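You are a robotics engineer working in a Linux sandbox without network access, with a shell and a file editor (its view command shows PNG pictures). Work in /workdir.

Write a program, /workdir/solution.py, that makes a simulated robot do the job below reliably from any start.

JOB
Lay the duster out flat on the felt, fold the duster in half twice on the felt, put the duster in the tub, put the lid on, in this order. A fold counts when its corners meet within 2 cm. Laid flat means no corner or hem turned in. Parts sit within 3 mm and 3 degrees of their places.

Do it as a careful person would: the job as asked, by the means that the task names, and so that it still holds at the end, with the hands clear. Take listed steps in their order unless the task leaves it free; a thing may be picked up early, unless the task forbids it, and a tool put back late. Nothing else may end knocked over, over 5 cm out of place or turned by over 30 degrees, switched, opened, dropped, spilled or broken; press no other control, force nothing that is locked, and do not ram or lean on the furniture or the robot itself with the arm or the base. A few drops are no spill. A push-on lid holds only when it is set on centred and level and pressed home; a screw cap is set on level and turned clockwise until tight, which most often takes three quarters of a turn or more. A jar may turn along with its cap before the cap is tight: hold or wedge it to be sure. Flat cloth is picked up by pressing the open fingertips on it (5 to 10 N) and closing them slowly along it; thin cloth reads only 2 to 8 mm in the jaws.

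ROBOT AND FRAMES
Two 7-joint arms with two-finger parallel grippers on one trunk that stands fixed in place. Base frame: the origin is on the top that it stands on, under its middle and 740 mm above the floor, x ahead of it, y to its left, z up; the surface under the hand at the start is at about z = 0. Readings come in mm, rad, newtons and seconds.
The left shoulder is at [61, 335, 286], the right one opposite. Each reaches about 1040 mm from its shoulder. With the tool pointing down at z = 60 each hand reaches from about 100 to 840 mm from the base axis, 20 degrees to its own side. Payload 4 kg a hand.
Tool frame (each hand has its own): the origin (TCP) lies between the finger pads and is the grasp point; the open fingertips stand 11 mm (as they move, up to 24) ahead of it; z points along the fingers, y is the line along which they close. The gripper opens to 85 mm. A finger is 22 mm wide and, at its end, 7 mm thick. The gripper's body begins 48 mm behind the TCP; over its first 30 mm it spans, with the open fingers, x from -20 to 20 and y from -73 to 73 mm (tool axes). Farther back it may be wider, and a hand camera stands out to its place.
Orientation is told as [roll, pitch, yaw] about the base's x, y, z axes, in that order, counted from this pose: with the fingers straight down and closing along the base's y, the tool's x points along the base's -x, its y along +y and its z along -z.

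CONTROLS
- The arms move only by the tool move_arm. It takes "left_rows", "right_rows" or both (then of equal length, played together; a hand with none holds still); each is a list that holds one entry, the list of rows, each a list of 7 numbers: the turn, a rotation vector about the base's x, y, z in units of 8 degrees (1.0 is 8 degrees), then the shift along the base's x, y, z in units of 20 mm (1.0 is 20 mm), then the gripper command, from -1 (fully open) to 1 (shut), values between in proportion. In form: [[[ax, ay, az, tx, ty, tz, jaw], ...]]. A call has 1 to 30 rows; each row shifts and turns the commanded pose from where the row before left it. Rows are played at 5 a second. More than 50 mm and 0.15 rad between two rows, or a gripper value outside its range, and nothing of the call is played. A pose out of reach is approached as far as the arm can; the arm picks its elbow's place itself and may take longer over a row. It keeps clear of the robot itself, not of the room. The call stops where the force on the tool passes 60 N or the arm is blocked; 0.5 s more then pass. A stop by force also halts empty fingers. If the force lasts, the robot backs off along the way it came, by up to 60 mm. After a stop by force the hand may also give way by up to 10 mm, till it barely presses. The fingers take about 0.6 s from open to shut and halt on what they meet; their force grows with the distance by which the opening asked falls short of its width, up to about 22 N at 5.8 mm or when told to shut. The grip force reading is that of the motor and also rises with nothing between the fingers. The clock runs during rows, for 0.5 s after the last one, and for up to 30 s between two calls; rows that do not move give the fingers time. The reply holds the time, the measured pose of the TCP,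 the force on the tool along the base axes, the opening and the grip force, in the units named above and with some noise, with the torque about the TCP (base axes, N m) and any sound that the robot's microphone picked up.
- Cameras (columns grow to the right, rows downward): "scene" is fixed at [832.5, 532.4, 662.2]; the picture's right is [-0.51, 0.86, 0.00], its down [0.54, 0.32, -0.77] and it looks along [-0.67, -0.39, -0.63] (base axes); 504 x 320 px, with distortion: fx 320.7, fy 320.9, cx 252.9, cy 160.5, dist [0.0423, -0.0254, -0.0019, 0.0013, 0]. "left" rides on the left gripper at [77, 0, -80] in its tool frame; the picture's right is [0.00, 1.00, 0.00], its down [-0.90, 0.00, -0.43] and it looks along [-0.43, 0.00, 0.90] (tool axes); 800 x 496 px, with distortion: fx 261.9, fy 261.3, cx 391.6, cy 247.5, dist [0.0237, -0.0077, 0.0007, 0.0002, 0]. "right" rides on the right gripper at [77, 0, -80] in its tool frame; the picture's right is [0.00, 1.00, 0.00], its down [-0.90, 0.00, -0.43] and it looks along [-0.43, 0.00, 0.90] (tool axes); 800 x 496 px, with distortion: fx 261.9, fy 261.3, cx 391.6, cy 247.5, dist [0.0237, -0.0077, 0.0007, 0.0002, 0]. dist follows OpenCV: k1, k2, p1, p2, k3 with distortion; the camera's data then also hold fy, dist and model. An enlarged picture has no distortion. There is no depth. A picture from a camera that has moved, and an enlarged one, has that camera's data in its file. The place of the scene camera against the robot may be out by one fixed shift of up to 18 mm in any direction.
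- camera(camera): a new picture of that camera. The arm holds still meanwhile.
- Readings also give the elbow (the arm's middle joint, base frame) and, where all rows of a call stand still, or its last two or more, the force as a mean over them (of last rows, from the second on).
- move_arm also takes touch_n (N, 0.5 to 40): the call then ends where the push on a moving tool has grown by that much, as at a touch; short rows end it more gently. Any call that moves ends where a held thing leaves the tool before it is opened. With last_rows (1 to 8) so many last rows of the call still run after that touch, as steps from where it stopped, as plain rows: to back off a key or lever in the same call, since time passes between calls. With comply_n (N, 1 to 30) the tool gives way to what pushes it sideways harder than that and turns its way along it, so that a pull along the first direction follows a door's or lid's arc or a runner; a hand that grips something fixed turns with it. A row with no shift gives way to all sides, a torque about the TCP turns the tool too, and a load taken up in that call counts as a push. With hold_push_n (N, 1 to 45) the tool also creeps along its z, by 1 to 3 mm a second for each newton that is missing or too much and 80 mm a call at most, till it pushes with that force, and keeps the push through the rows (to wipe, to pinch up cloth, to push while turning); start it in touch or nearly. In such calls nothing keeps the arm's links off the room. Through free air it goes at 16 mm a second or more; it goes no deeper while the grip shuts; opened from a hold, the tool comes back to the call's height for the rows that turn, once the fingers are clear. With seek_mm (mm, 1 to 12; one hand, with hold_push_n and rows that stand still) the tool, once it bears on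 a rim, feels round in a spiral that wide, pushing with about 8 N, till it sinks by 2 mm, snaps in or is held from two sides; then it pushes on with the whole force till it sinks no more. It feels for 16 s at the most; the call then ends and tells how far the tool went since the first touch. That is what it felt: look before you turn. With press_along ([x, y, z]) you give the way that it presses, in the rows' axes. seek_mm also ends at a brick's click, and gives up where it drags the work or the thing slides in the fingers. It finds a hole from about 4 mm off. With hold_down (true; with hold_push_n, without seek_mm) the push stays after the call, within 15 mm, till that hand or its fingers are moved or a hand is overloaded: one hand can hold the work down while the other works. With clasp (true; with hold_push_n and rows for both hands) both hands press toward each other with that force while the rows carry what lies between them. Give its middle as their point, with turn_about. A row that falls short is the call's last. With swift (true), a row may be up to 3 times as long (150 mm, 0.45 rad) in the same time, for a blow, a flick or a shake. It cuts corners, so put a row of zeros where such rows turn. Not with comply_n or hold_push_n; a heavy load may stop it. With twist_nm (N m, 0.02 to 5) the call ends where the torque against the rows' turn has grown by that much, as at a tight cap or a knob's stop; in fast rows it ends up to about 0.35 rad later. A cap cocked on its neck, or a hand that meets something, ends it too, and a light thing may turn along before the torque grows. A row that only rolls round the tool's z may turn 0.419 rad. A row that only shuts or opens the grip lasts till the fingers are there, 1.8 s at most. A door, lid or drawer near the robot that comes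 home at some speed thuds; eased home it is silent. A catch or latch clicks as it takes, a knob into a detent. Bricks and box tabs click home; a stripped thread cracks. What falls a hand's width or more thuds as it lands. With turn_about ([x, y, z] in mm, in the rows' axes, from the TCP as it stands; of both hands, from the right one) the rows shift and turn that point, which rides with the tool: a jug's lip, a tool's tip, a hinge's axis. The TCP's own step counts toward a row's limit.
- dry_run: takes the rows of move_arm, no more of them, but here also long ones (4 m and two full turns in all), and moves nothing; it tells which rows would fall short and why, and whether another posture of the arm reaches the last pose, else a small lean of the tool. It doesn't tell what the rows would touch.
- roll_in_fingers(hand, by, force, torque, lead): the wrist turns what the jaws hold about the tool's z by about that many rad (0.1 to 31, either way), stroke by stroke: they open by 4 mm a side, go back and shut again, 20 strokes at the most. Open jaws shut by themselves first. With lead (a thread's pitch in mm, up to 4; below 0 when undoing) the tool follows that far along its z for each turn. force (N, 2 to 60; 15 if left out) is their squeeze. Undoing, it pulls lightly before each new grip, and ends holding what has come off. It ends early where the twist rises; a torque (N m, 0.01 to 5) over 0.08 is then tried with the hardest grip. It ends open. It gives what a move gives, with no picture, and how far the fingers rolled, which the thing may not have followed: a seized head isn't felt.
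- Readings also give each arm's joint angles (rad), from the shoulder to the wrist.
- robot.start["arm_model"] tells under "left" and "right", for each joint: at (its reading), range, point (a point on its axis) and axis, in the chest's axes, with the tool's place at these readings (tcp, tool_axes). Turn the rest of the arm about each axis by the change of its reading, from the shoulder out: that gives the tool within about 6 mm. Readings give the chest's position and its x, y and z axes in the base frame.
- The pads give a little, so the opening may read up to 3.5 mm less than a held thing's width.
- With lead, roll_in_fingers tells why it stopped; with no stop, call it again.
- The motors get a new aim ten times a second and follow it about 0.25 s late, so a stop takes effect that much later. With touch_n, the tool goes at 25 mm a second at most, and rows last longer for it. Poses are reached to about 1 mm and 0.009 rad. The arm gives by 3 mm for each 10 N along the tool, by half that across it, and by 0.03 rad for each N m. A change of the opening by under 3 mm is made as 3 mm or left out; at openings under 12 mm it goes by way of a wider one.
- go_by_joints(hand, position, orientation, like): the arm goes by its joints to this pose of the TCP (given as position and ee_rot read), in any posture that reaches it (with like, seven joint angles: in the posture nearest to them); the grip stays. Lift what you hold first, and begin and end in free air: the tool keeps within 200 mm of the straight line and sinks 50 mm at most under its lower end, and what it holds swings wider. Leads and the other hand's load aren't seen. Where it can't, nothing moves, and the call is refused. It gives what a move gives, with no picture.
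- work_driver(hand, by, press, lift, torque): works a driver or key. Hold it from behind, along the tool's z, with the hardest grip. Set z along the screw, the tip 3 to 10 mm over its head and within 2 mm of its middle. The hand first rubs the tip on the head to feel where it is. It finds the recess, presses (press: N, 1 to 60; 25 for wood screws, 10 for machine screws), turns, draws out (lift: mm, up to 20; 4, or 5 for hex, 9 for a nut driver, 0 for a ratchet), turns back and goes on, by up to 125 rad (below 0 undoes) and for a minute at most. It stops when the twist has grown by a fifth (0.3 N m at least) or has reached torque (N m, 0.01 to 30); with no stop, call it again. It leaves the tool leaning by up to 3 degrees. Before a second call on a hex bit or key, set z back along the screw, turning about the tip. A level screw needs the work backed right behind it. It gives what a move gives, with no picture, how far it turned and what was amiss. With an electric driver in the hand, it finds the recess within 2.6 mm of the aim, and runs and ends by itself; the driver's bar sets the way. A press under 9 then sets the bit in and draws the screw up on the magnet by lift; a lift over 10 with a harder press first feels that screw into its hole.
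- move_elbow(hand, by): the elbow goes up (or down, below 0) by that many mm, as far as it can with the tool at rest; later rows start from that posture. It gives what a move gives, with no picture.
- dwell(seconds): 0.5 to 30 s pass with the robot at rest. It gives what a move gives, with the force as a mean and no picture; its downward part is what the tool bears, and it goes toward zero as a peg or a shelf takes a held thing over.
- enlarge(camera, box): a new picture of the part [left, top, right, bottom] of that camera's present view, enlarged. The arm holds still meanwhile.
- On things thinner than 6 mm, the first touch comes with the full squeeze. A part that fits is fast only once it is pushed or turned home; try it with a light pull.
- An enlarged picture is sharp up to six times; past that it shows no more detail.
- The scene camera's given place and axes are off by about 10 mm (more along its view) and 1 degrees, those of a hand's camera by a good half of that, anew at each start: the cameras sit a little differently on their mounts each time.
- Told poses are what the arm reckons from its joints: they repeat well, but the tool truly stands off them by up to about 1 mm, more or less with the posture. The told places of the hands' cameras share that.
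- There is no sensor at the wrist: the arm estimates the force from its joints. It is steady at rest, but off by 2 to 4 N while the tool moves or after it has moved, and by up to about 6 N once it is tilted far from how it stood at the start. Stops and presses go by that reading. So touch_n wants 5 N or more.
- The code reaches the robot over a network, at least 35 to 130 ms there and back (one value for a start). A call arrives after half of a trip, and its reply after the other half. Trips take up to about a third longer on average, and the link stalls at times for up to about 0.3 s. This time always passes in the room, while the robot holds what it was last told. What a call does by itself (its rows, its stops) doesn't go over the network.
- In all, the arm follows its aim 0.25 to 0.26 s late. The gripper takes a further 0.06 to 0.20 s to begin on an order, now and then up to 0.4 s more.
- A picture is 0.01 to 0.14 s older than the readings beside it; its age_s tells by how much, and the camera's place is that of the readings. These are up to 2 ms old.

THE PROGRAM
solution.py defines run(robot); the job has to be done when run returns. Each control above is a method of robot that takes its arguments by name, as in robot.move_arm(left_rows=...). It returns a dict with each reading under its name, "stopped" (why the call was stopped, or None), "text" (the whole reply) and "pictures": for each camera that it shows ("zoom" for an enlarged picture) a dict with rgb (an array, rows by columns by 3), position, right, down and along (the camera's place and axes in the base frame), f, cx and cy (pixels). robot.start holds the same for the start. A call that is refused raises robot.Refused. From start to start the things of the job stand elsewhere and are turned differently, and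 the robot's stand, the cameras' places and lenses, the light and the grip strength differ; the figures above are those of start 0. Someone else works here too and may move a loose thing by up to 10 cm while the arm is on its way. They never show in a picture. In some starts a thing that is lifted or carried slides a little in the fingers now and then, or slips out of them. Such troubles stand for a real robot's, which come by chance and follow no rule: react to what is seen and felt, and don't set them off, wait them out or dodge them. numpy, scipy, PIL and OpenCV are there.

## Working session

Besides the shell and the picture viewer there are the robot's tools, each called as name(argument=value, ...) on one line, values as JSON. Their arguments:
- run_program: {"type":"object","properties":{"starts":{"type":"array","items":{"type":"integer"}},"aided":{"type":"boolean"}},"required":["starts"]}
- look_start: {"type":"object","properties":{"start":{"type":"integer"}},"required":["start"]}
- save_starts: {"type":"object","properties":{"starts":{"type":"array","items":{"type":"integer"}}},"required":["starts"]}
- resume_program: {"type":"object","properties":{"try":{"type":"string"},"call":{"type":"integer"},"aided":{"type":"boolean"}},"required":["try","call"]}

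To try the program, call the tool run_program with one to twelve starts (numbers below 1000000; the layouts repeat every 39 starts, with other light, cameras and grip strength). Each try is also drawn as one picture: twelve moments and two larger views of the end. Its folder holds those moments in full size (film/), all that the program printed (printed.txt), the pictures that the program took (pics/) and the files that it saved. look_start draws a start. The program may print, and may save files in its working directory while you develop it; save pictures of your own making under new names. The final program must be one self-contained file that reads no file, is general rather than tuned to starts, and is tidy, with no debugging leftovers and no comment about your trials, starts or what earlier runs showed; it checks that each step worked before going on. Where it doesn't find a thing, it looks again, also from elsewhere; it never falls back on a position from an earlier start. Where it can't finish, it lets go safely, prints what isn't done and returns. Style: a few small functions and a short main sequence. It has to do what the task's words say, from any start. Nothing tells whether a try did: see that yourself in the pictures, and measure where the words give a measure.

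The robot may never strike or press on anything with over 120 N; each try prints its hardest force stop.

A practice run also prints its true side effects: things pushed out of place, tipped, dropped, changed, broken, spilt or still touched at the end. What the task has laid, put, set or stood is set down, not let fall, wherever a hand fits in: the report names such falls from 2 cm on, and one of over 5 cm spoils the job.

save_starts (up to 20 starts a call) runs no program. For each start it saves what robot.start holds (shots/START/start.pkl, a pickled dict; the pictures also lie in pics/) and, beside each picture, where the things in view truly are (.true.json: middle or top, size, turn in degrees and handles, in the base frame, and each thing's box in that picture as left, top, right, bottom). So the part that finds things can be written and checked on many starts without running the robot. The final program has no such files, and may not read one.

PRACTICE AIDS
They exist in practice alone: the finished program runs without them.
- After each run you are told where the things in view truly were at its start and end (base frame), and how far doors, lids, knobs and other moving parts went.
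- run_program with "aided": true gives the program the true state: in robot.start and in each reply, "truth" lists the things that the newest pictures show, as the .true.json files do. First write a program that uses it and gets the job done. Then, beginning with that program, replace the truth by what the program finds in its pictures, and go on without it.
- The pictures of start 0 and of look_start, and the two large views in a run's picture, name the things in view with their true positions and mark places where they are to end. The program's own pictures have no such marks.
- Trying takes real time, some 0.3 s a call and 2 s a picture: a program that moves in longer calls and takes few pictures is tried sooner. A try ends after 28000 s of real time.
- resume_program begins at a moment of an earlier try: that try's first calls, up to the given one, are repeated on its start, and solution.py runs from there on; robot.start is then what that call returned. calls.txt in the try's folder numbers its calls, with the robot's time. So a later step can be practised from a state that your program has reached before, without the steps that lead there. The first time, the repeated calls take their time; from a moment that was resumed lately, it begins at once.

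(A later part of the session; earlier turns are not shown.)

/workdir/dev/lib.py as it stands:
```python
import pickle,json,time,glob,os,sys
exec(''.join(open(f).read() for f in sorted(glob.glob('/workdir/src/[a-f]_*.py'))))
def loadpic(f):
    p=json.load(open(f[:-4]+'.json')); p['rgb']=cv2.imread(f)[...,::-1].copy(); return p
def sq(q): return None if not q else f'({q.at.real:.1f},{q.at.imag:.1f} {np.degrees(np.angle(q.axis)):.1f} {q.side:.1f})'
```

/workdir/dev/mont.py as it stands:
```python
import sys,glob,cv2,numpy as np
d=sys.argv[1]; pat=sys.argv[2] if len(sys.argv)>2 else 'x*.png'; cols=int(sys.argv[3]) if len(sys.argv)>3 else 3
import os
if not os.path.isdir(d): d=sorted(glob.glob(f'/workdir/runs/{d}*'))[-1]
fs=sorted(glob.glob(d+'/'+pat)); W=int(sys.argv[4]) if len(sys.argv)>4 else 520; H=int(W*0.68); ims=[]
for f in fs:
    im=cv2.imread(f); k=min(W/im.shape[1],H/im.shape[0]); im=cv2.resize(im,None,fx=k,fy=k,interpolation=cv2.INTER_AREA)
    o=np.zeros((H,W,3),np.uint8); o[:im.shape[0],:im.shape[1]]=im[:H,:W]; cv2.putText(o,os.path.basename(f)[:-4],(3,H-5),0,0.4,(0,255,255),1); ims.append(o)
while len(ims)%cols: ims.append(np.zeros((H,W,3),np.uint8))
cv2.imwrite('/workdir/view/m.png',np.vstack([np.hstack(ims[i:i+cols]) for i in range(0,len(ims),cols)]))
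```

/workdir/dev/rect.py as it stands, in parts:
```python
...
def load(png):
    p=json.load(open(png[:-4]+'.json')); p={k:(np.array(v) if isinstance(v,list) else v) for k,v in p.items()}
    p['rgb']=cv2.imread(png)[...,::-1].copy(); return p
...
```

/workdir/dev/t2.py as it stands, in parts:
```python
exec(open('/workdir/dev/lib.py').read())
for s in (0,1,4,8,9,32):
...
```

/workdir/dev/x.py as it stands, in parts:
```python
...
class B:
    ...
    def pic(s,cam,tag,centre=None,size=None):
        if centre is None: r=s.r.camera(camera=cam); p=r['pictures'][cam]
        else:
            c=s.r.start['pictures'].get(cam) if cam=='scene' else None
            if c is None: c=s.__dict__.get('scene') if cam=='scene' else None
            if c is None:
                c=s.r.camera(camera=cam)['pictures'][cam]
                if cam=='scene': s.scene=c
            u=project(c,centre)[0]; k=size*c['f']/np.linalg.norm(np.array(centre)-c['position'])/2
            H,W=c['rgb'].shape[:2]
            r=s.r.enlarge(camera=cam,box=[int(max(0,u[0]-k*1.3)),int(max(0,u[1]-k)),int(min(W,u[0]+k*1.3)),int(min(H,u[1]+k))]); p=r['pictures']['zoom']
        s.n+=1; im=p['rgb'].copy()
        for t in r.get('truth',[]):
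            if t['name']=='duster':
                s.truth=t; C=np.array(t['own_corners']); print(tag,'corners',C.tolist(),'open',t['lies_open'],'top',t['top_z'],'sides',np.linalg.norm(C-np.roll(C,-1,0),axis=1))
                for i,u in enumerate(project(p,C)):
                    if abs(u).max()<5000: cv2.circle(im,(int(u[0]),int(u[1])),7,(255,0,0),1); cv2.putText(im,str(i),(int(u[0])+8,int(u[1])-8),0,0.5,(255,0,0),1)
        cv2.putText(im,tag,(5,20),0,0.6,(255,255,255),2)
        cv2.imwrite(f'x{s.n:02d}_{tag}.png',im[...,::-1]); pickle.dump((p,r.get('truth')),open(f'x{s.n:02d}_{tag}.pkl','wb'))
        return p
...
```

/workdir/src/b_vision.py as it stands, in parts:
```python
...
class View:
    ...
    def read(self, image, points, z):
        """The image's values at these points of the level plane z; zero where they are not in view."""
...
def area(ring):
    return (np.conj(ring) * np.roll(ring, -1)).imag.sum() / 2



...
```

run_program(starts=[2,0,3,9,8,5], aided=true)

```text
start 2: the program ran to its end; ended at 250 s after 124 calls; force stops 0; side effects: none; picture: runs/023_start2/film.png
truly, at the start (base frame, mm): duster middle [199.0, 77.0, 17.0], its own corners [[311.0, 62.0, 5.0], [261.0, -10.0, 6.0], [125.0, 131.0, 1.0], [252.0, 153.0, 4.0]], 29% lying open; felt top [474.0, 276.0, 0.0], turned 45.0 degrees; duster tub top [768.0, 477.0, 4.0], turned 46.0 degrees; tub middle [768.0, 477.0, 25.0], turned 46.0 degrees; tub lid middle [545.0, 630.0, 17.0], turned -54.0 degrees
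truly, at the end (base frame, mm): duster middle [470.0, 163.0, 8.0], its own corners [[458.0, 205.0, 12.0], [405.0, 296.0, 1.0], [544.0, 152.0, 5.0], [507.0, 19.0, 1.0]], 59% lying open; felt top [474.0, 276.0, 0.0], turned 45.0 degrees; duster tub top [768.0, 477.0, 4.0], turned 46.0 degrees; tub middle [768.0, 477.0, 25.0], turned 46.0 degrees; tub lid middle [545.0, 630.0, 17.0], turned -54.0 degrees
[29] spots [((0.0), (-54-54j), 0), ((0.0), (18-54j), 0), ((0.0), (18-18j), 0), ((0.0), (0j), 30)]
[35] 21 elbow {'hand': 'right', 'by': 150} [172.1, -308.0, 690.9]
[36] #1 n22 t30 area 0.256 open 0.29 corners 9
[36]   move doubt 6.6 {'r': '(138,141,0 y-38 l0)'} -> {'r': '(636,157,2 y-105 l14)'} 0.5s
[42] HITCH the duster has been moved
[49] #2 n31 t46 area 0.257 open 0.29 corners [(24, 43), (149, -9), (124, -1), (52, 7), (99, 5)]
[49]   move doubt 6.9 {'r': '(230,146,0 y-74 l0)'} -> {'r': '(636,157,2 y-105 l14)'} 0.5s
[100] #3 n45 t80 area 0.464 open 0.47 corners [(81, 3), (114, 4), (144, 1), (121, 4), (84, 11)]
[100]   move doubt 5.7 {'l': '(641,158,0 y-127 l0)'} -> {'l': '(518,38,2 y-165 l0)'} 0.1s
[156] #4 n59 t111 area 0.400 open 0.4 corners 7
[156]   move doubt 6.4 {'l': '(512,21,0 y-175 l0)'} -> {'l': '(518,38,2 y-165 l0)'} 0.1s
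[227] #5 n73 t143 area 0.463 open 0.45 corners [(95, 6), (117, -6), (122, 3), (107, 7), (148, 1)]
[228]   move doubt 5.6 {'r': '(532,27,0 y-147 l1)', 'l': '(525,219,0 y-76 l2)'} -> {'r': '(486,53,2 y-190 l1)', 'l': '(611,198,2 y-119 l2)'} 0.5s
[288] 83 STOP stopped in row 12 (left hand): the force on the tool changed by as much as was asked; the commanded pose now lies on the row's line, as far along as the tool go
[291]   stretch 172->208 2.0 3.3
[339] #6 n92 t181 area 0.645 open 0.64 corners 6
[340]   move doubt 5.8 {'l': '(523,311,0 y-165 l0)', 'r': '(360,179,0 y-72 l0)'} -> {'l': '(477,369,2 y-162 l0)', 'r': '(320,229,2 y-70 l0)'} 0.2s
[418] #7 n110 t220 area 0.665 open 0.67 corners 6
[418]   move doubt 5.3 {'l': '(591,192,0 y-107 l0)'} -> {'l': '(518,38,2 y-165 l0)'} 0.1s
[480] #8 n124 t250 area 0.595 open 0.59 corners [(90, 3), (126, 1), (120, 2), (135, 1), (125, 1)]
[480] end t 249.7 calls 124

start 0: the program ran to its end; ended at 200 s after 105 calls; force stops 0; side effects: none; picture: runs/023_start0/film.png
truly, at the start (base frame, mm): duster middle [-9.0, -154.0, 16.0], its own corners [[81.0, -175.0, 1.0], [29.0, -241.0, 6.0], [-81.0, -88.0, 1.0], [52.0, -79.0, 4.0]], 28% lying open; felt top [262.0, 64.0, 0.0], turned 45.0 degrees; duster tub top [531.0, 183.0, 4.0], turned 128.0 degrees; tub middle [531.0, 183.0, 25.0], turned 128.0 degrees; tub lid middle [313.0, 358.0, 17.0], turned 27.0 degrees
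truly, at the end (base frame, mm): duster middle [-9.0, -154.0, 16.0], its own corners [[81.0, -175.0, 1.0], [29.0, -241.0, 6.0], [-81.0, -88.0, 1.0], [52.0, -79.0, 4.0]], 28% lying open; felt top [262.0, 64.0, 0.0], turned 45.0 degrees; duster tub top [531.0, 183.0, 4.0], turned 128.0 degrees; tub middle [531.0, 183.0, 25.0], turned 128.0 degrees; tub lid middle [313.0, 358.0, 17.0], turned 27.0 degrees
[28] spots [((0.0), (0j), 60), ((0.0), (-36-54j), 90), ((0.0), (-18-54j), 90), ((0.0), (-36-36j), 90)]
[30] 19 dry right row 7: the arm would meet the robot's body; short by 16.0 mm
[31] 20 dry right row 8: the arm would meet the robot's body; short by 7.0 mm 
[32] 21 dry right row 7: the arm would meet the robot's body; short by 11.0 mm
[34] 22 dry right row 9: the arm would meet the robot's body; short by 60.0 mm
[35] 23 dry right row 6: the arm would meet the robot's body; short by 12.0 mm
[40] #1 n26 t27 area 0.260 open 0.28 corners 8
[40]   move doubt 6.7 {'l': '(68,-171,0 y-352 l0)'} -> {'l': '(423,22,2 y-285 l0)'} 0.3s
[47] 30 elbow {'hand': 'left', 'by': 150} [108.0, 65.0, 609.0]
[48] 31 elbow {'hand': 'right', 'by': 150} [123.9, -416.9, 693.0]
[50] HITCH the duster has been moved
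[60] #2 n39 t55 area 0.262 open 0.28 corners 8
[60]   move doubt 6.1 {'l': '(40,-190,0 y-307 l7)'} -> {'l': '(423,22,2 y-285 l0)'} 0.1s
[68] HITCH the duster has been moved
[78] #3 n50 t78 area 0.262 open 0.28 corners 8
[78]   move doubt 6.2 {'l': '(72,-171,0 y-366 l0)'} -> {'l': '(423,22,2 y-285 l0)'} 0.3s
[87] HITCH the duster has been moved
[98] #4 n61 t104 area 0.261 open 0.28 corners 8
[98]   move doubt 6.5 {'l': '(74,-174,0 y-369 l0)'} -> {'l': '(423,22,2 y-285 l0)'} 0.5s
[108] HITCH the duster has been moved
[119] #5 n72 t130 area 0.261 open 0.28 corners 8
[119]   move doubt 6.2 {'l': '(39,-192,0 y-306 l7)'} -> {'l': '(423,22,2 y-285 l0)'} 0.2s
[128] HITCH the duster has been moved
[137] #6 n83 t153 area 0.261 open 0.28 corners 8
[137]   move doubt 6.6 {'l': '(40,-190,0 y-307 l7)'} -> {'l': '(423,22,2 y-285 l0)'} 0.2s
[149] HITCH the duster has been moved
[160] #7 n94 t176 area 0.261 open 0.28 corners 8
[160]   move doubt 5.5 {'l': '(39,-191,0 y-307 l7)'} -> {'l': '(423,22,2 y-285 l0)'} 0.2s
[169] HITCH the duster has been moved
[183] #8 n105 t200 area 0.261 open 0.28 corners 9
[183] end t 199.6 calls 105

start 3: the program ran to its end; ended at 274 s after 148 calls; force stops 0; side effects: none; picture: runs/023_start3/film.png
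truly, at the start (base frame, mm): duster middle [198.0, 102.0, 16.0], its own corners [[288.0, 113.0, 1.0], [261.0, 27.0, 4.0], [107.0, 148.0, 1.0], [240.0, 172.0, 1.0]], 26% lying open; felt top [474.0, 276.0, 0.0], turned 45.0 degrees; duster tub top [730.0, 424.0, 4.0], turned 50.0 degrees; tub middle [730.0, 424.0, 25.0], turned 50.0 degrees; tub lid middle [480.0, 622.0, 17.0], turned -123.0 degrees
truly, at the end (base frame, mm): duster middle [546.0, 257.0, 9.0], its own corners [[520.0, 198.0, 18.0], [698.0, 178.0, 1.0], [472.0, 182.0, 15.0], [425.0, 325.0, 1.0]], 50% lying open; felt top [474.0, 276.0, 0.0], turned 45.0 degrees; duster tub top [730.0, 424.0, 4.0], turned 50.0 degrees; tub middle [730.0, 424.0, 25.0], turned 50.0 degrees; tub lid middle [480.0, 622.0, 17.0], turned -123.0 degrees
9, 691.8]
[40] #1 n24 t32 area 0.242 open 0.26 corners 9
[40]   move doubt 7.1 {'l': '(274,113,0 y-244 l0)'} -> {'l': '(557,399,2 y-195 l0)'} 0.3s
[43] 27 elbow {'hand': 'left', 'by': 150} [223.1, 271.0, 669.0]
[103] 39 elbow {'hand': 'left', 'by': 150} [220.0, 350.1, 675.0]
[104] #2 n40 t64 area 0.356 open 0.36 corners 6
[104]   move doubt 6.1 {'l': '(494,189,0 y-174 l0)'} -> {'l': '(555,75,2 y-165 l0)'} 0.1s
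[162] #3 n54 t95 area 0.349 open 0.36 corners [(109, 4), (83, 3), (116, -1), (97, 3), (128, -6)]
[163]   move doubt 4.6 {'l': '(483,235,0 y-119 l1)', 'r': '(558,56,0 y-30 l1)'} -> {'l': '(468,369,2 y-186 l1)', 'r': '(333,230,2 y-96 l1)'} 0.6s
[212] 64 STOP stopped in row 10 (left hand): the force on the tool changed by as much as was asked; the commanded pose now lies on the row's line, as far along as the tool go
[215]   stretch 172->197 2.0 3.2
[252] #4 n73 t132 area 0.841 open 0.85 corners 6
[252]   move doubt 1.5 {'r': '(422,139,0 y-201 l0)', 'l': '(633,241,0 y-104 l0)'} -> {'r': '(464,43,2 y-182 l0)', 'l': '(632,206,2 y-86 l0)'} 0.2s
[290] 83 STOP stopped in row 7 (right hand): the force on the tool changed by as much as was asked; the commanded pose now lies on the row's line, as far along as the tool go
[292]   stretch 209->226 2.0 2.0
[334] #5 n92 t165 area 0.940 open 0.93 corners [(117, 1), (81, 3), (93, 6), (98, 6)]
[335]   move doubt 2.6 {'r': '(478,40,0 y-179 l0)', 'l': '(660,205,0 y-91 l0)'} -> {'r': '(460,39,2 y-177 l0)', 'l': '(636,210,2 y-89 l0)'} 0.7s
[374] 102 STOP stopped in row 6 (left hand): the force on the tool changed by as much as was asked; the commanded pose now lies on the row's line, as far along as the tool got
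[378]   stretch 223->232 1.2 2.4
[411] #6 n111 t199 area 0.944 open 0.95 corners [(107, 1), (102, -1), (94, 5), (110, 1)]
[412]   move doubt 2.5 {'r': '(468,22,0 y-174 l0)', 'l': '(642,199,0 y-87 l0)'} -> {'r': '(459,38,2 y-176 l0)', 'l': '(637,211,2 y-88 l0)'} 1.1s
[450] 121 STOP stopped in row 9 (right hand): the force on the tool changed by as much as was asked; the commanded pose now lies on the row's line, as far along as the tool go
[454]   stretch 225->247 1.6 2.4
[491] #7 n130 t234 area 0.943 open 0.95 corners [(107, 2), (100, -1), (95, 6), (99, 1)]
[491]   move doubt 1.9 {'r': '(461,16,0 y-175 l0)', 'l': '(636,195,0 y-89 l0)'} -> {'r': '(458,37,2 y-176 l0)', 'l': '(637,212,2 y-91 l0)'} 0.5s
[574] #8 n148 t273 area 0.487 open 0.5 corners [(151, -1), (78, 9), (73, 4), (129, -1)]
[574] end t 273.4 calls 148

start 9: the program ran to its end; ended at 242 s after 132 calls; force stops 0; side effects: none; picture: runs/023_start9/film.png
truly, at the start (base frame, mm): duster middle [-87.0, -156.0, 17.0], its own corners [[17.0, -188.0, 2.0], [-40.0, -250.0, 10.0], [-147.0, -93.0, 1.0], [-55.0, -49.0, 1.0]], 29% lying open; felt top [262.0, 64.0, 0.0], turned 45.0 degrees; duster tub top [584.0, 226.0, 4.0], turned 48.0 degrees; tub middle [584.0, 226.0, 25.0], turned 48.0 degrees; tub lid middle [325.0, 392.0, 17.0], turned 85.0 degrees
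truly, at the end (base frame, mm): duster middle [351.0, 96.0, 9.0], its own corners [[373.0, 24.0, 2.0], [542.0, 92.0, 1.0], [307.0, 2.0, 5.0], [187.0, 166.0, 5.0]], 56% lying open; felt top [262.0, 64.0, 0.0], turned 45.0 degrees; tub middle [584.0, 226.0, 25.0], turned 48.0 degrees; tub lid middle [325.0, 392.0, 17.0], turned 85.0 degrees
pots [((0.0), (54-54j), 0), ((0.0), (36-18j), 0), ((0.0), (18+0j), 0), ((0.0), (0j), 60)]
[37] 22 elbow {'hand': 'left', 'by': 150} [22.9, 152.0, 666.1]
[39] #1 n23 t32 area 0.257 open 0.29 corners 9
[39]   move doubt 6.6 {'l': '(-14,-180,0 y-330 l0)'} -> {'l': '(380,227,2 y-195 l0)'} 0.2s
[44] 26 elbow {'hand': 'left', 'by': 150} [37.1, 56.9, 605.0]
[45] HITCH the duster has been moved
[50] #2 n33 t45 area 0.225 open 0.29 corners 6
[50]   move doubt 6.9 {'l': '(-51,-211,0 y-234 l7)'} -> {'l': '(380,227,2 y-195 l0)'} 0.1s
[54] HITCH the duster has been moved
[59] #3 n42 t55 area 0.265 open 0.29 corners 7
[59]   move doubt 6.3 {'l': '(-22,-197,0 y-191 l0)'} -> {'l': '(382,-98,2 y-165 l0)'} 0.1s
[139] #4 n59 t86 area 0.295 open 0.31 corners [(128, 1), (138, -6), (64, 9), (124, 5)]
[139]   move doubt 7.2 {'r': '(333,122,0 y-169 l0)'} -> {'r': '(380,227,2 y-195 l0)'} 0.1s
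[146] 62 elbow {'hand': 'left', 'by': 150} [172.9, 385.0, 688.1]
[208] #5 n74 t122 area 0.469 open 0.48 corners [(89, 3), (113, 3), (54, 15), (94, 5)]
[208]   move doubt 2.1 {'l': '(284,190,0 y-119 l21)', 'r': '(314,-56,0 y-23 l0)'} -> {'l': '(352,225,2 y-172 l0)', 'r': '(174,52,2 y-76 l0)'} 0.4s
[216] 77 elbow {'hand': 'right', 'by': 150} [222.1, -217.9, 657.8]
[223] 81 STOP stopped in row 5 (left hand): the force on the tool changed by as much as was asked; the commanded pose now lies on the row's line, as far along as the tool got
[257] 85 STOP stopped in row 11 (left hand): the force on the tool changed by as much as was asked; the commanded pose now lies on the row's line, as far along as the tool go
[260]   stretch 222->255 2.4 2.4
[300] #6 n94 t162 area 0.834 open 0.83 corners [(84, 6), (98, -3), (116, 4), (98, -2)]
[300]   move doubt 1.7 {'l': '(341,224,0 y-161 l0)', 'r': '(156,52,0 y-82 l0)'} -> {'l': '(354,226,2 y-160 l0)', 'r': '(172,51,2 y-81 l0)'} 0.2s
[348] 104 STOP stopped in row 9 (left hand): the force on the tool changed by as much as was asked; the commanded pose now lies on the row's line, as far along as the tool got
[350]   stretch 230->253 2.4 2.4
[388] #7 n113 t200 area 0.816 open 0.82 corners [(85, 5), (101, -3), (114, 3), (101, 0)]
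[389]   move doubt 2.8 {'l': '(159,69,0 y-264 l7)', 'r': '(357,-65,0 y-171 l0)'} -> {'l': '(179,74,2 y-275 l7)', 'r': '(349,-94,2 y-181 l0)'} 1.6s
[396] 116 elbow {'hand': 'left', 'by': 150} [177.0, 190.0, 665.0]
[466] #8 n132 t242 area 0.548 open 0.56 corners [(147, 0), (100, -1), (126, 1), (95, -1), (101, 1)]
[466] end t 241.8 calls 132

start 8: the program ran to its end; ended at 66 s after 296 calls; force stops 12, the hardest at 73 N; side effects: none; picture: runs/023_start8/film.png
truly, at the start (base frame, mm): duster middle [253.0, -220.0, 16.0], its own corners [[282.0, -286.0, 1.0], [217.0, -311.0, 17.0], [247.0, -143.0, 1.0], [325.0, -231.0, 2.0]], 26% lying open; felt top [417.0, -474.0, 0.0], turned -45.0 degrees; duster tub top [603.0, -748.0, 4.0], turned 51.0 degrees; tub middle [603.0, -748.0, 25.0], turned 51.0 degrees; tub lid middle [782.0, -469.0, 17.0], turned -114.0 degrees
truly, at the end (base frame, mm): duster middle [253.0, -220.0, 16.0], its own corners [[282.0, -286.0, 1.0], [217.0, -311.0, 17.0], [247.0, -143.0, 1.0], [325.0, -231.0, 2.0]], 26% lying open; felt top [417.0, -474.0, 0.0], turned -45.0 degrees; duster tub top [603.0, -748.0, 4.0], turned 51.0 degrees; tub middle [603.0, -748.0, 25.0], turned 51.0 degrees; tub lid middle [782.0, -469.0, 17.0], turned -114.0 degrees
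ft  row 1: joint 4 at its end (1 is at the shoulder); short by 6
[118] 269 dry left  row 6: joint 4 at its end (1 is at the shoulder); short by 6
[118] 270 dry left  row 1: joint 4 at its end (1 is at the shoulder); short by 6
[119] 271 dry left  row 1: joint 4 at its end (1 is at the shoulder); short by 6
[119] 272 dry left  row 6: joint 4 at its end (1 is at the shoulder); short by 6
[119] 273 dry left  row 2: joint 4 at its end (1 is at the shoulder); short by 6
[120] 274 dry left  row 2: joint 4 at its end (1 is at the shoulder); short by 6
[120] 275 dry left  row 7: joint 4 at its end (1 is at the shoulder); short by 6
[120] 276 dry left  row 2: joint 4 at its end (1 is at the shoulder); short by 6
[121] 277 dry left  row 2: joint 4 at its end (1 is at the shoulder); short by 6
[121] 278 dry left  row 7: joint 4 at its end (1 is at the shoulder); short by 6
[121] 279 dry left  row 1: joint 4 at its end (1 is at the shoulder); short by 6
[121] 280 dry left  row 1: joint 4 at its end (1 is at the shoulder); short by 6
[121] 281 dry left  row 6: joint 4 at its end (1 is at the shoulder); short by 6
[122] 282 dry left  row 1: joint 4 at its end (1 is at the shoulder); short by 6
[122] 283 dry left  row 1: joint 4 at its end (1 is at the shoulder); short by 6
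[122] 284 dry left  row 6: joint 4 at its end (1 is at the shoulder); short by 6
[122] 285 dry left  row 2: joint 4 at its end (1 is at the shoulder); short by 6
[123] 286 dry left  row 2: joint 4 at its end (1 is at the shoulder); short by 6
[123] 287 dry left  row 10: joint 4 at its end (1 is at the shoulder); short by 
[123] 288 dry left  row 2: joint 4 at its end (1 is at the shoulder); short by 6
[124] 289 dry left  row 2: joint 4 at its end (1 is at the shoulder); short by 6
[124] 290 dry left  row 10: joint 4 at its end (1 is at the shoulder); short by 
[124] 291 dry left  row 1: joint 4 at its end (1 is at the shoulder); short by 6
[125] 292 dry left  row 1: joint 4 at its end (1 is at the shoulder); short by 6
[125] 293 dry left  row 9: joint 4 at its end (1 is at the shoulder); short by 6
[125] 294 dry left  row 1: joint 4 at its end (1 is at the shoulder); short by 6
[125] 295 dry left  row 1: joint 4 at its end (1 is at the shoulder); short by 6
[126] 296 dry left  row 9: joint 4 at its end (1 is at the shoulder); short by 6
[126] EXC Hitch('no hand gets to look there') [('test', 872), ('outline', 561), ('look_down', 850), ('look_down', 544), ('view_from', 516)]
[126] end t 64.2 calls 296

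start 5: the program ran to its end; ended at 171 s after 109 calls; force stops 1, the hardest at 60 N; side effects: none; picture: runs/023_start5/film.png
truly, at the start (base frame, mm): duster middle [-101.0, -161.0, 16.0], its own corners [[-20.0, -154.0, 1.0], [-18.0, -230.0, 16.0], [-194.0, -141.0, 1.0], [-150.0, -82.0, 1.0]], 27% lying open; felt top [262.0, 64.0, 0.0], turned 45.0 degrees; duster tub top [517.0, 169.0, 4.0], turned 37.0 degrees; tub middle [517.0, 169.0, 25.0], turned 37.0 degrees; tub lid middle [263.0, 504.0, 17.0], turned 76.0 degrees
truly, at the end (base frame, mm): duster middle [271.0, -16.0, 2.0], its own corners [[472.0, 14.0, 1.0], [290.0, -217.0, 4.0], [166.0, 14.0, 1.0], [230.0, 183.0, 1.0]], 87% lying open; felt top [262.0, 64.0, 0.0], turned 45.0 degrees; duster tub top [517.0, 169.0, 4.0], turned 37.0 degrees; tub middle [517.0, 169.0, 25.0], turned 37.0 degrees; tub lid middle [263.0, 504.0, 17.0], turned 76.0 degrees
 the tool changed by as much as was asked; the commanded pose now lies on the row's line, as far along as the tool g
[161]   stretch 190->225 1.5 2.1
[201] #6 n84 t133 area 0.864 open 0.87 corners [(75, 7), (96, 0), (97, 2), (124, 1)]
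[201]   move doubt 0.9 {'l': '(443,11,0 y-260 l0)', 'r': '(235,156,0 y-169 l0)'} -> {'l': '(238,241,2 y-180 l21)', 'r': '(59,61,2 y-90 l14)'} 0.6s
[203] 85 dry left  row 7: the arm would meet the other arm; short by 7.0 mm and
[203] 85 dry right row 6: the arm would meet the other arm; short by 22.0 mm an
[204] 86 dry right row 11: the arm would meet the other arm; short by 29.0 mm a
[205] 87 dry left  row 12: the arm would meet the other arm; short by 73.0 mm a
[205] 87 dry right row 7: the arm would meet the other arm; short by 70.0 mm an
[209] 89 STOP stopped in row 19 (left hand): the arm was blocked (hand on the other arm); the commanded pose is now the measured one
[209] HITCH the left hand did not get there: stopped in row 19 (left hand): the arm was blocked (hand on the other arm); the commanded pose is now the measured one
[219] 93 STOP stopped in row 8 (right hand): the force on the tool passed its limit at 60 N (the readings are from after the stop); the commanded pose is now the measured one
[225] 96 elbow {'hand': 'left', 'by': 150} [175.1, 282.1, 688.1]
[226] #7 n97 t155 area 0.860 open 0.87 corners [(74, 6), (95, 1), (100, 2), (124, 0)]
[227]   move doubt 1.1 {'l': '(443,11,0 y-259 l0)', 'r': '(234,156,0 y-169 l0)'} -> {'l': '(239,241,2 y-180 l21)', 'r': '(59,61,2 y-89 l14)'} 0.6s
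[229] 98 dry left  row 7: the arm would meet the other arm; short by 26.0 mm an
[229] 98 dry right row 6: the arm would meet the other arm; short by 21.0 mm an
[230] 99 dry right row 11: the arm would meet the other arm; short by 23.0 mm a
[232] 100 dry left  row 12: the arm would meet the other arm; short by 75.0 mm a
[232] 100 dry right row 7: the arm would meet the other arm; short by 24.0 mm an
[236] 102 STOP stopped in row 19 (left hand): the arm was blocked (hand on the other arm); the commanded pose is now the measured one
[236] HITCH the left hand did not get there: stopped in row 19 (left hand): the arm was blocked (hand on the other arm); the commanded pose is now the measured one
[241] 106 STOP stopped in row 7 (left hand): the arm was blocked (hand on the other arm); the commanded pose is now the measured one
[247] #8 n109 t171 area 0.859 open 0.87 corners [(71, 8), (95, 1), (100, 1), (123, 0)]
[247] end t 170.6 calls 109
```

```bash
cd /workdir; cat > dev/rec.py <<'E'
# rec.py RUN starts [first last] : montage of recorded looks
exec(open('/workdir/dev/lib.py').read())
run=sys.argv[1]; W=int(os.environ.get('W',250)); cols=int(os.environ.get('C',8)); ims=[]
for s in sys.argv[2].split(','):
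    s,_,sel=s.partition(':')
    R=pickle.load(open(glob.glob(f'/workdir/runs/{run}_*start{s}*/rec.pkl')[0] if s else glob.glob(f'/workdir/runs/{run}*/rec.pkl')[0],'rb')); idx=list(range(len(R)))
    if sel: a,_,b=sel.partition('-'); idx=idx[int(a)-1:int(b or a)]
    for i in idx:
        r=R[i]; im=np.ascontiguousarray(r['img'][...,::-1]); n=im.shape[0]
        im=np.clip((im.astype(float)-30)*1.35,0,255).astype(np.uint8)
        px=lambda p:(int(round(((p-r['P0'])/r['ax']).real)),int(round(-((p-r['P0'])/r['ax']).imag)))
        for k,c in enumerate(r['truth'].get('own_corners',[])): cv2.circle(im,px(complex(*c[:2])),7,(0,0,255),2)
        for g in r.get('grips',[]): cv2.drawMarker(im,px(g),(255,0,0),cv2.MARKER_CROSS,22,3)
        m=r['ring'].mean(); x,y=px(m); h=int(os.environ.get('H',235)); im=cv2.copyMakeBorder(im,400,400,400,400,0)[y+400-h:y+400+h,x+400-h:x+400+h]
        im=cv2.resize(im,(W,W),interpolation=cv2.INTER_AREA); cv2.putText(im,f"{s}#{i+1} {area(r['ring'])/297**2:.2f} {r.get('tag','')}",(3,13),0,0.45,(255,255,255),1); ims.append(im)
    while len(ims)%cols and not os.environ.get('PACK'): ims.append(np.zeros((W,W,3),np.uint8))
while len(ims)%cols: ims.append(np.zeros((W,W,3),np.uint8))
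cv2.imwrite('/workdir/view/m.png',np.vstack([np.hstack(ims[i:i+cols]) for i in range(0,len(ims),cols)]))
E
W=280 C=6 python dev/rec.py 023 2:3-8,3:3-8,9:3-8,5:2-7; grep -v ' dry ' runs/023_start8/printed.txt | cut -c1-170 | head -20
```

```text
[28] spots [((0.0), (36+18j), 180), ((0.0), (-18+36j), 180), ((0.0), (54+36j), 180), ((0.0), (0j), -150)]
[32] 20 STOP stopped in row 10 (left hand): the force on the tool passed its limit at 65 N (the readings are from after the stop); the commanded pose is now the measured 
[33] 22 STOP stopped in row 4 (left hand): the force on the tool passed its limit at 73 N (the readings are from after the stop); the commanded pose is now the measured o
[35] 24 STOP stopped in row 4 (left hand): the force on the tool passed its limit at 67 N (the readings are from after the stop); the commanded pose is now the measured o
[36] 26 STOP stopped in row 4 (left hand): the force on the tool passed its limit at 61 N (the readings are from after the stop); the commanded pose is now the measured o
[36] HITCH no hand gets to look there
[39] 30 STOP stopped in row 4 (left hand): the force on the tool passed its limit at 60 N (the readings are from after the stop); the commanded pose is now the measured o
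[41] 32 STOP stopped in row 4 (left hand): the force on the tool passed its limit at 60 N (the readings are from after the stop); the commanded pose is now the measured o
[42] 34 STOP stopped in row 4 (left hand): the force on the tool passed its limit at 69 N (the readings are from after the stop); the commanded pose is now the measured o
[43] 36 STOP stopped in row 4 (left hand): the force on the tool passed its limit at 63 N (the readings are from after the stop); the commanded pose is now the measured o
[43] HITCH no hand gets to look there
[46] 40 STOP stopped in row 4 (left hand): the force on the tool passed its limit at 67 N (the readings are from after the stop); the commanded pose is now the measured o
[48] 42 STOP stopped in row 4 (left hand): the force on the tool passed its limit at 67 N (the readings are from after the stop); the commanded pose is now the measured o
[49] 44 STOP stopped in row 4 (left hand): the force on the tool passed its limit at 72 N (the readings are from after the stop); the commanded pose is now the measured o
[51] 46 STOP stopped in row 5 (left hand): the force on the tool passed its limit at 60 N (the readings are from after the stop); the commanded pose is now the measured o
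[51] HITCH no hand gets to look there
[66] HITCH no hand gets to look there
[81] HITCH no hand gets to look there
[96] HITCH no hand gets to look there
[110] HITCH no hand gets to look there
```

View /workdir/view/m.png

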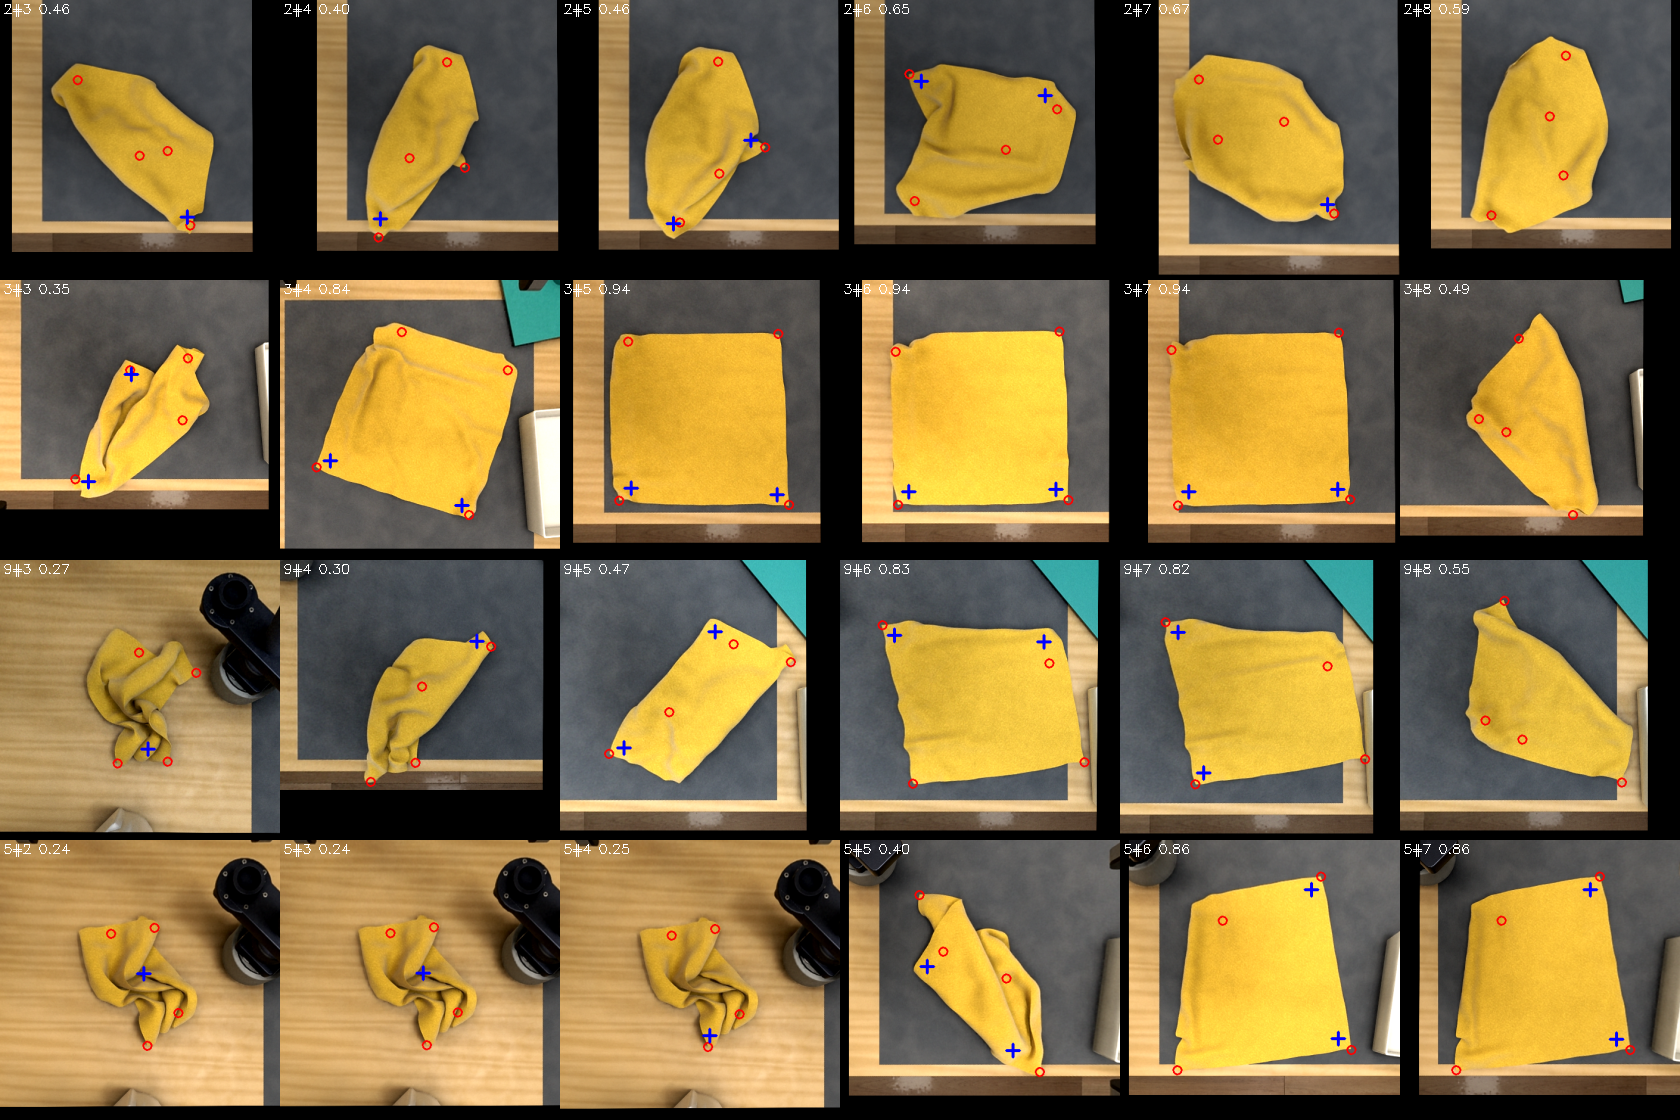

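```bash
cd /workdir; ls runs/023_start8/film; head -22 runs/023_start8/calls.txt | tail -6; python dev/mont.py runs/023_start8 'film/*0[2-7]*.png' 3 480; grep -a -E 'pinch|move|STOP' runs/023_start5/printed.txt | cut -c1-150 | head
```

```text
00_0s.png
01_0s.png
02_5s.png
03_20s.png
04_26s.png
05_32s.png
06_38s.png
07_44s.png
08_50s.png
09_60s.png
10_65s.png
11_66s.png
17 19.6 s move_arm
18 19.6 s enlarge
19 22.1 s dry_run
20 24.5 s move_arm
21 24.5 s dry_run
22 25.8 s move_arm
[41]   move doubt 7.6 {'l': '(-25,-127,0 y-215 l0)'} -> {'l': '(424,-55,2 y-285 l0)'} 0.8s
[45] HITCH the duster has been moved
[51]   move doubt 7.0 {'l': '(-108,-149,0 y-196 l7)'} -> {'l': '(219,-174,2 y-195 l0)'} 0.5s
[54] HITCH the duster has been moved
[59]   move doubt 7.5 {'l': '(-108,-149,0 y-195 l7)'} -> {'l': '(219,-174,2 y-195 l0)'} 0.2s
[62] HITCH the duster has been moved
[68]   move doubt 7.7 {'l': '(-30,-214,0 y-316 l0)'} -> {'l': '(424,-55,2 y-285 l0)'} 0.6s
[121]   move doubt 4.7 {'l': '(202,-58,0 y-216 l0)', 'r': '(403,-56,0 y-173 l0)'} -> {'l': '(139,7,2 y-260 l14)', 'r': '(287,-129,2 y-216 l0)'} 0.5s
[158] 75 STOP stopped in row 12 (right hand): the force on the tool changed by as much as was asked; the commanded pose now lies on the row's line, as
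[201]   move doubt 0.9 {'l': '(443,11,0 y-260 l0)', 'r': '(235,156,0 y-169 l0)'} -> {'l': '(238,241,2 y-180 l21)', 'r': '(59,61,2 y-90 l14)'} 0.6s
```

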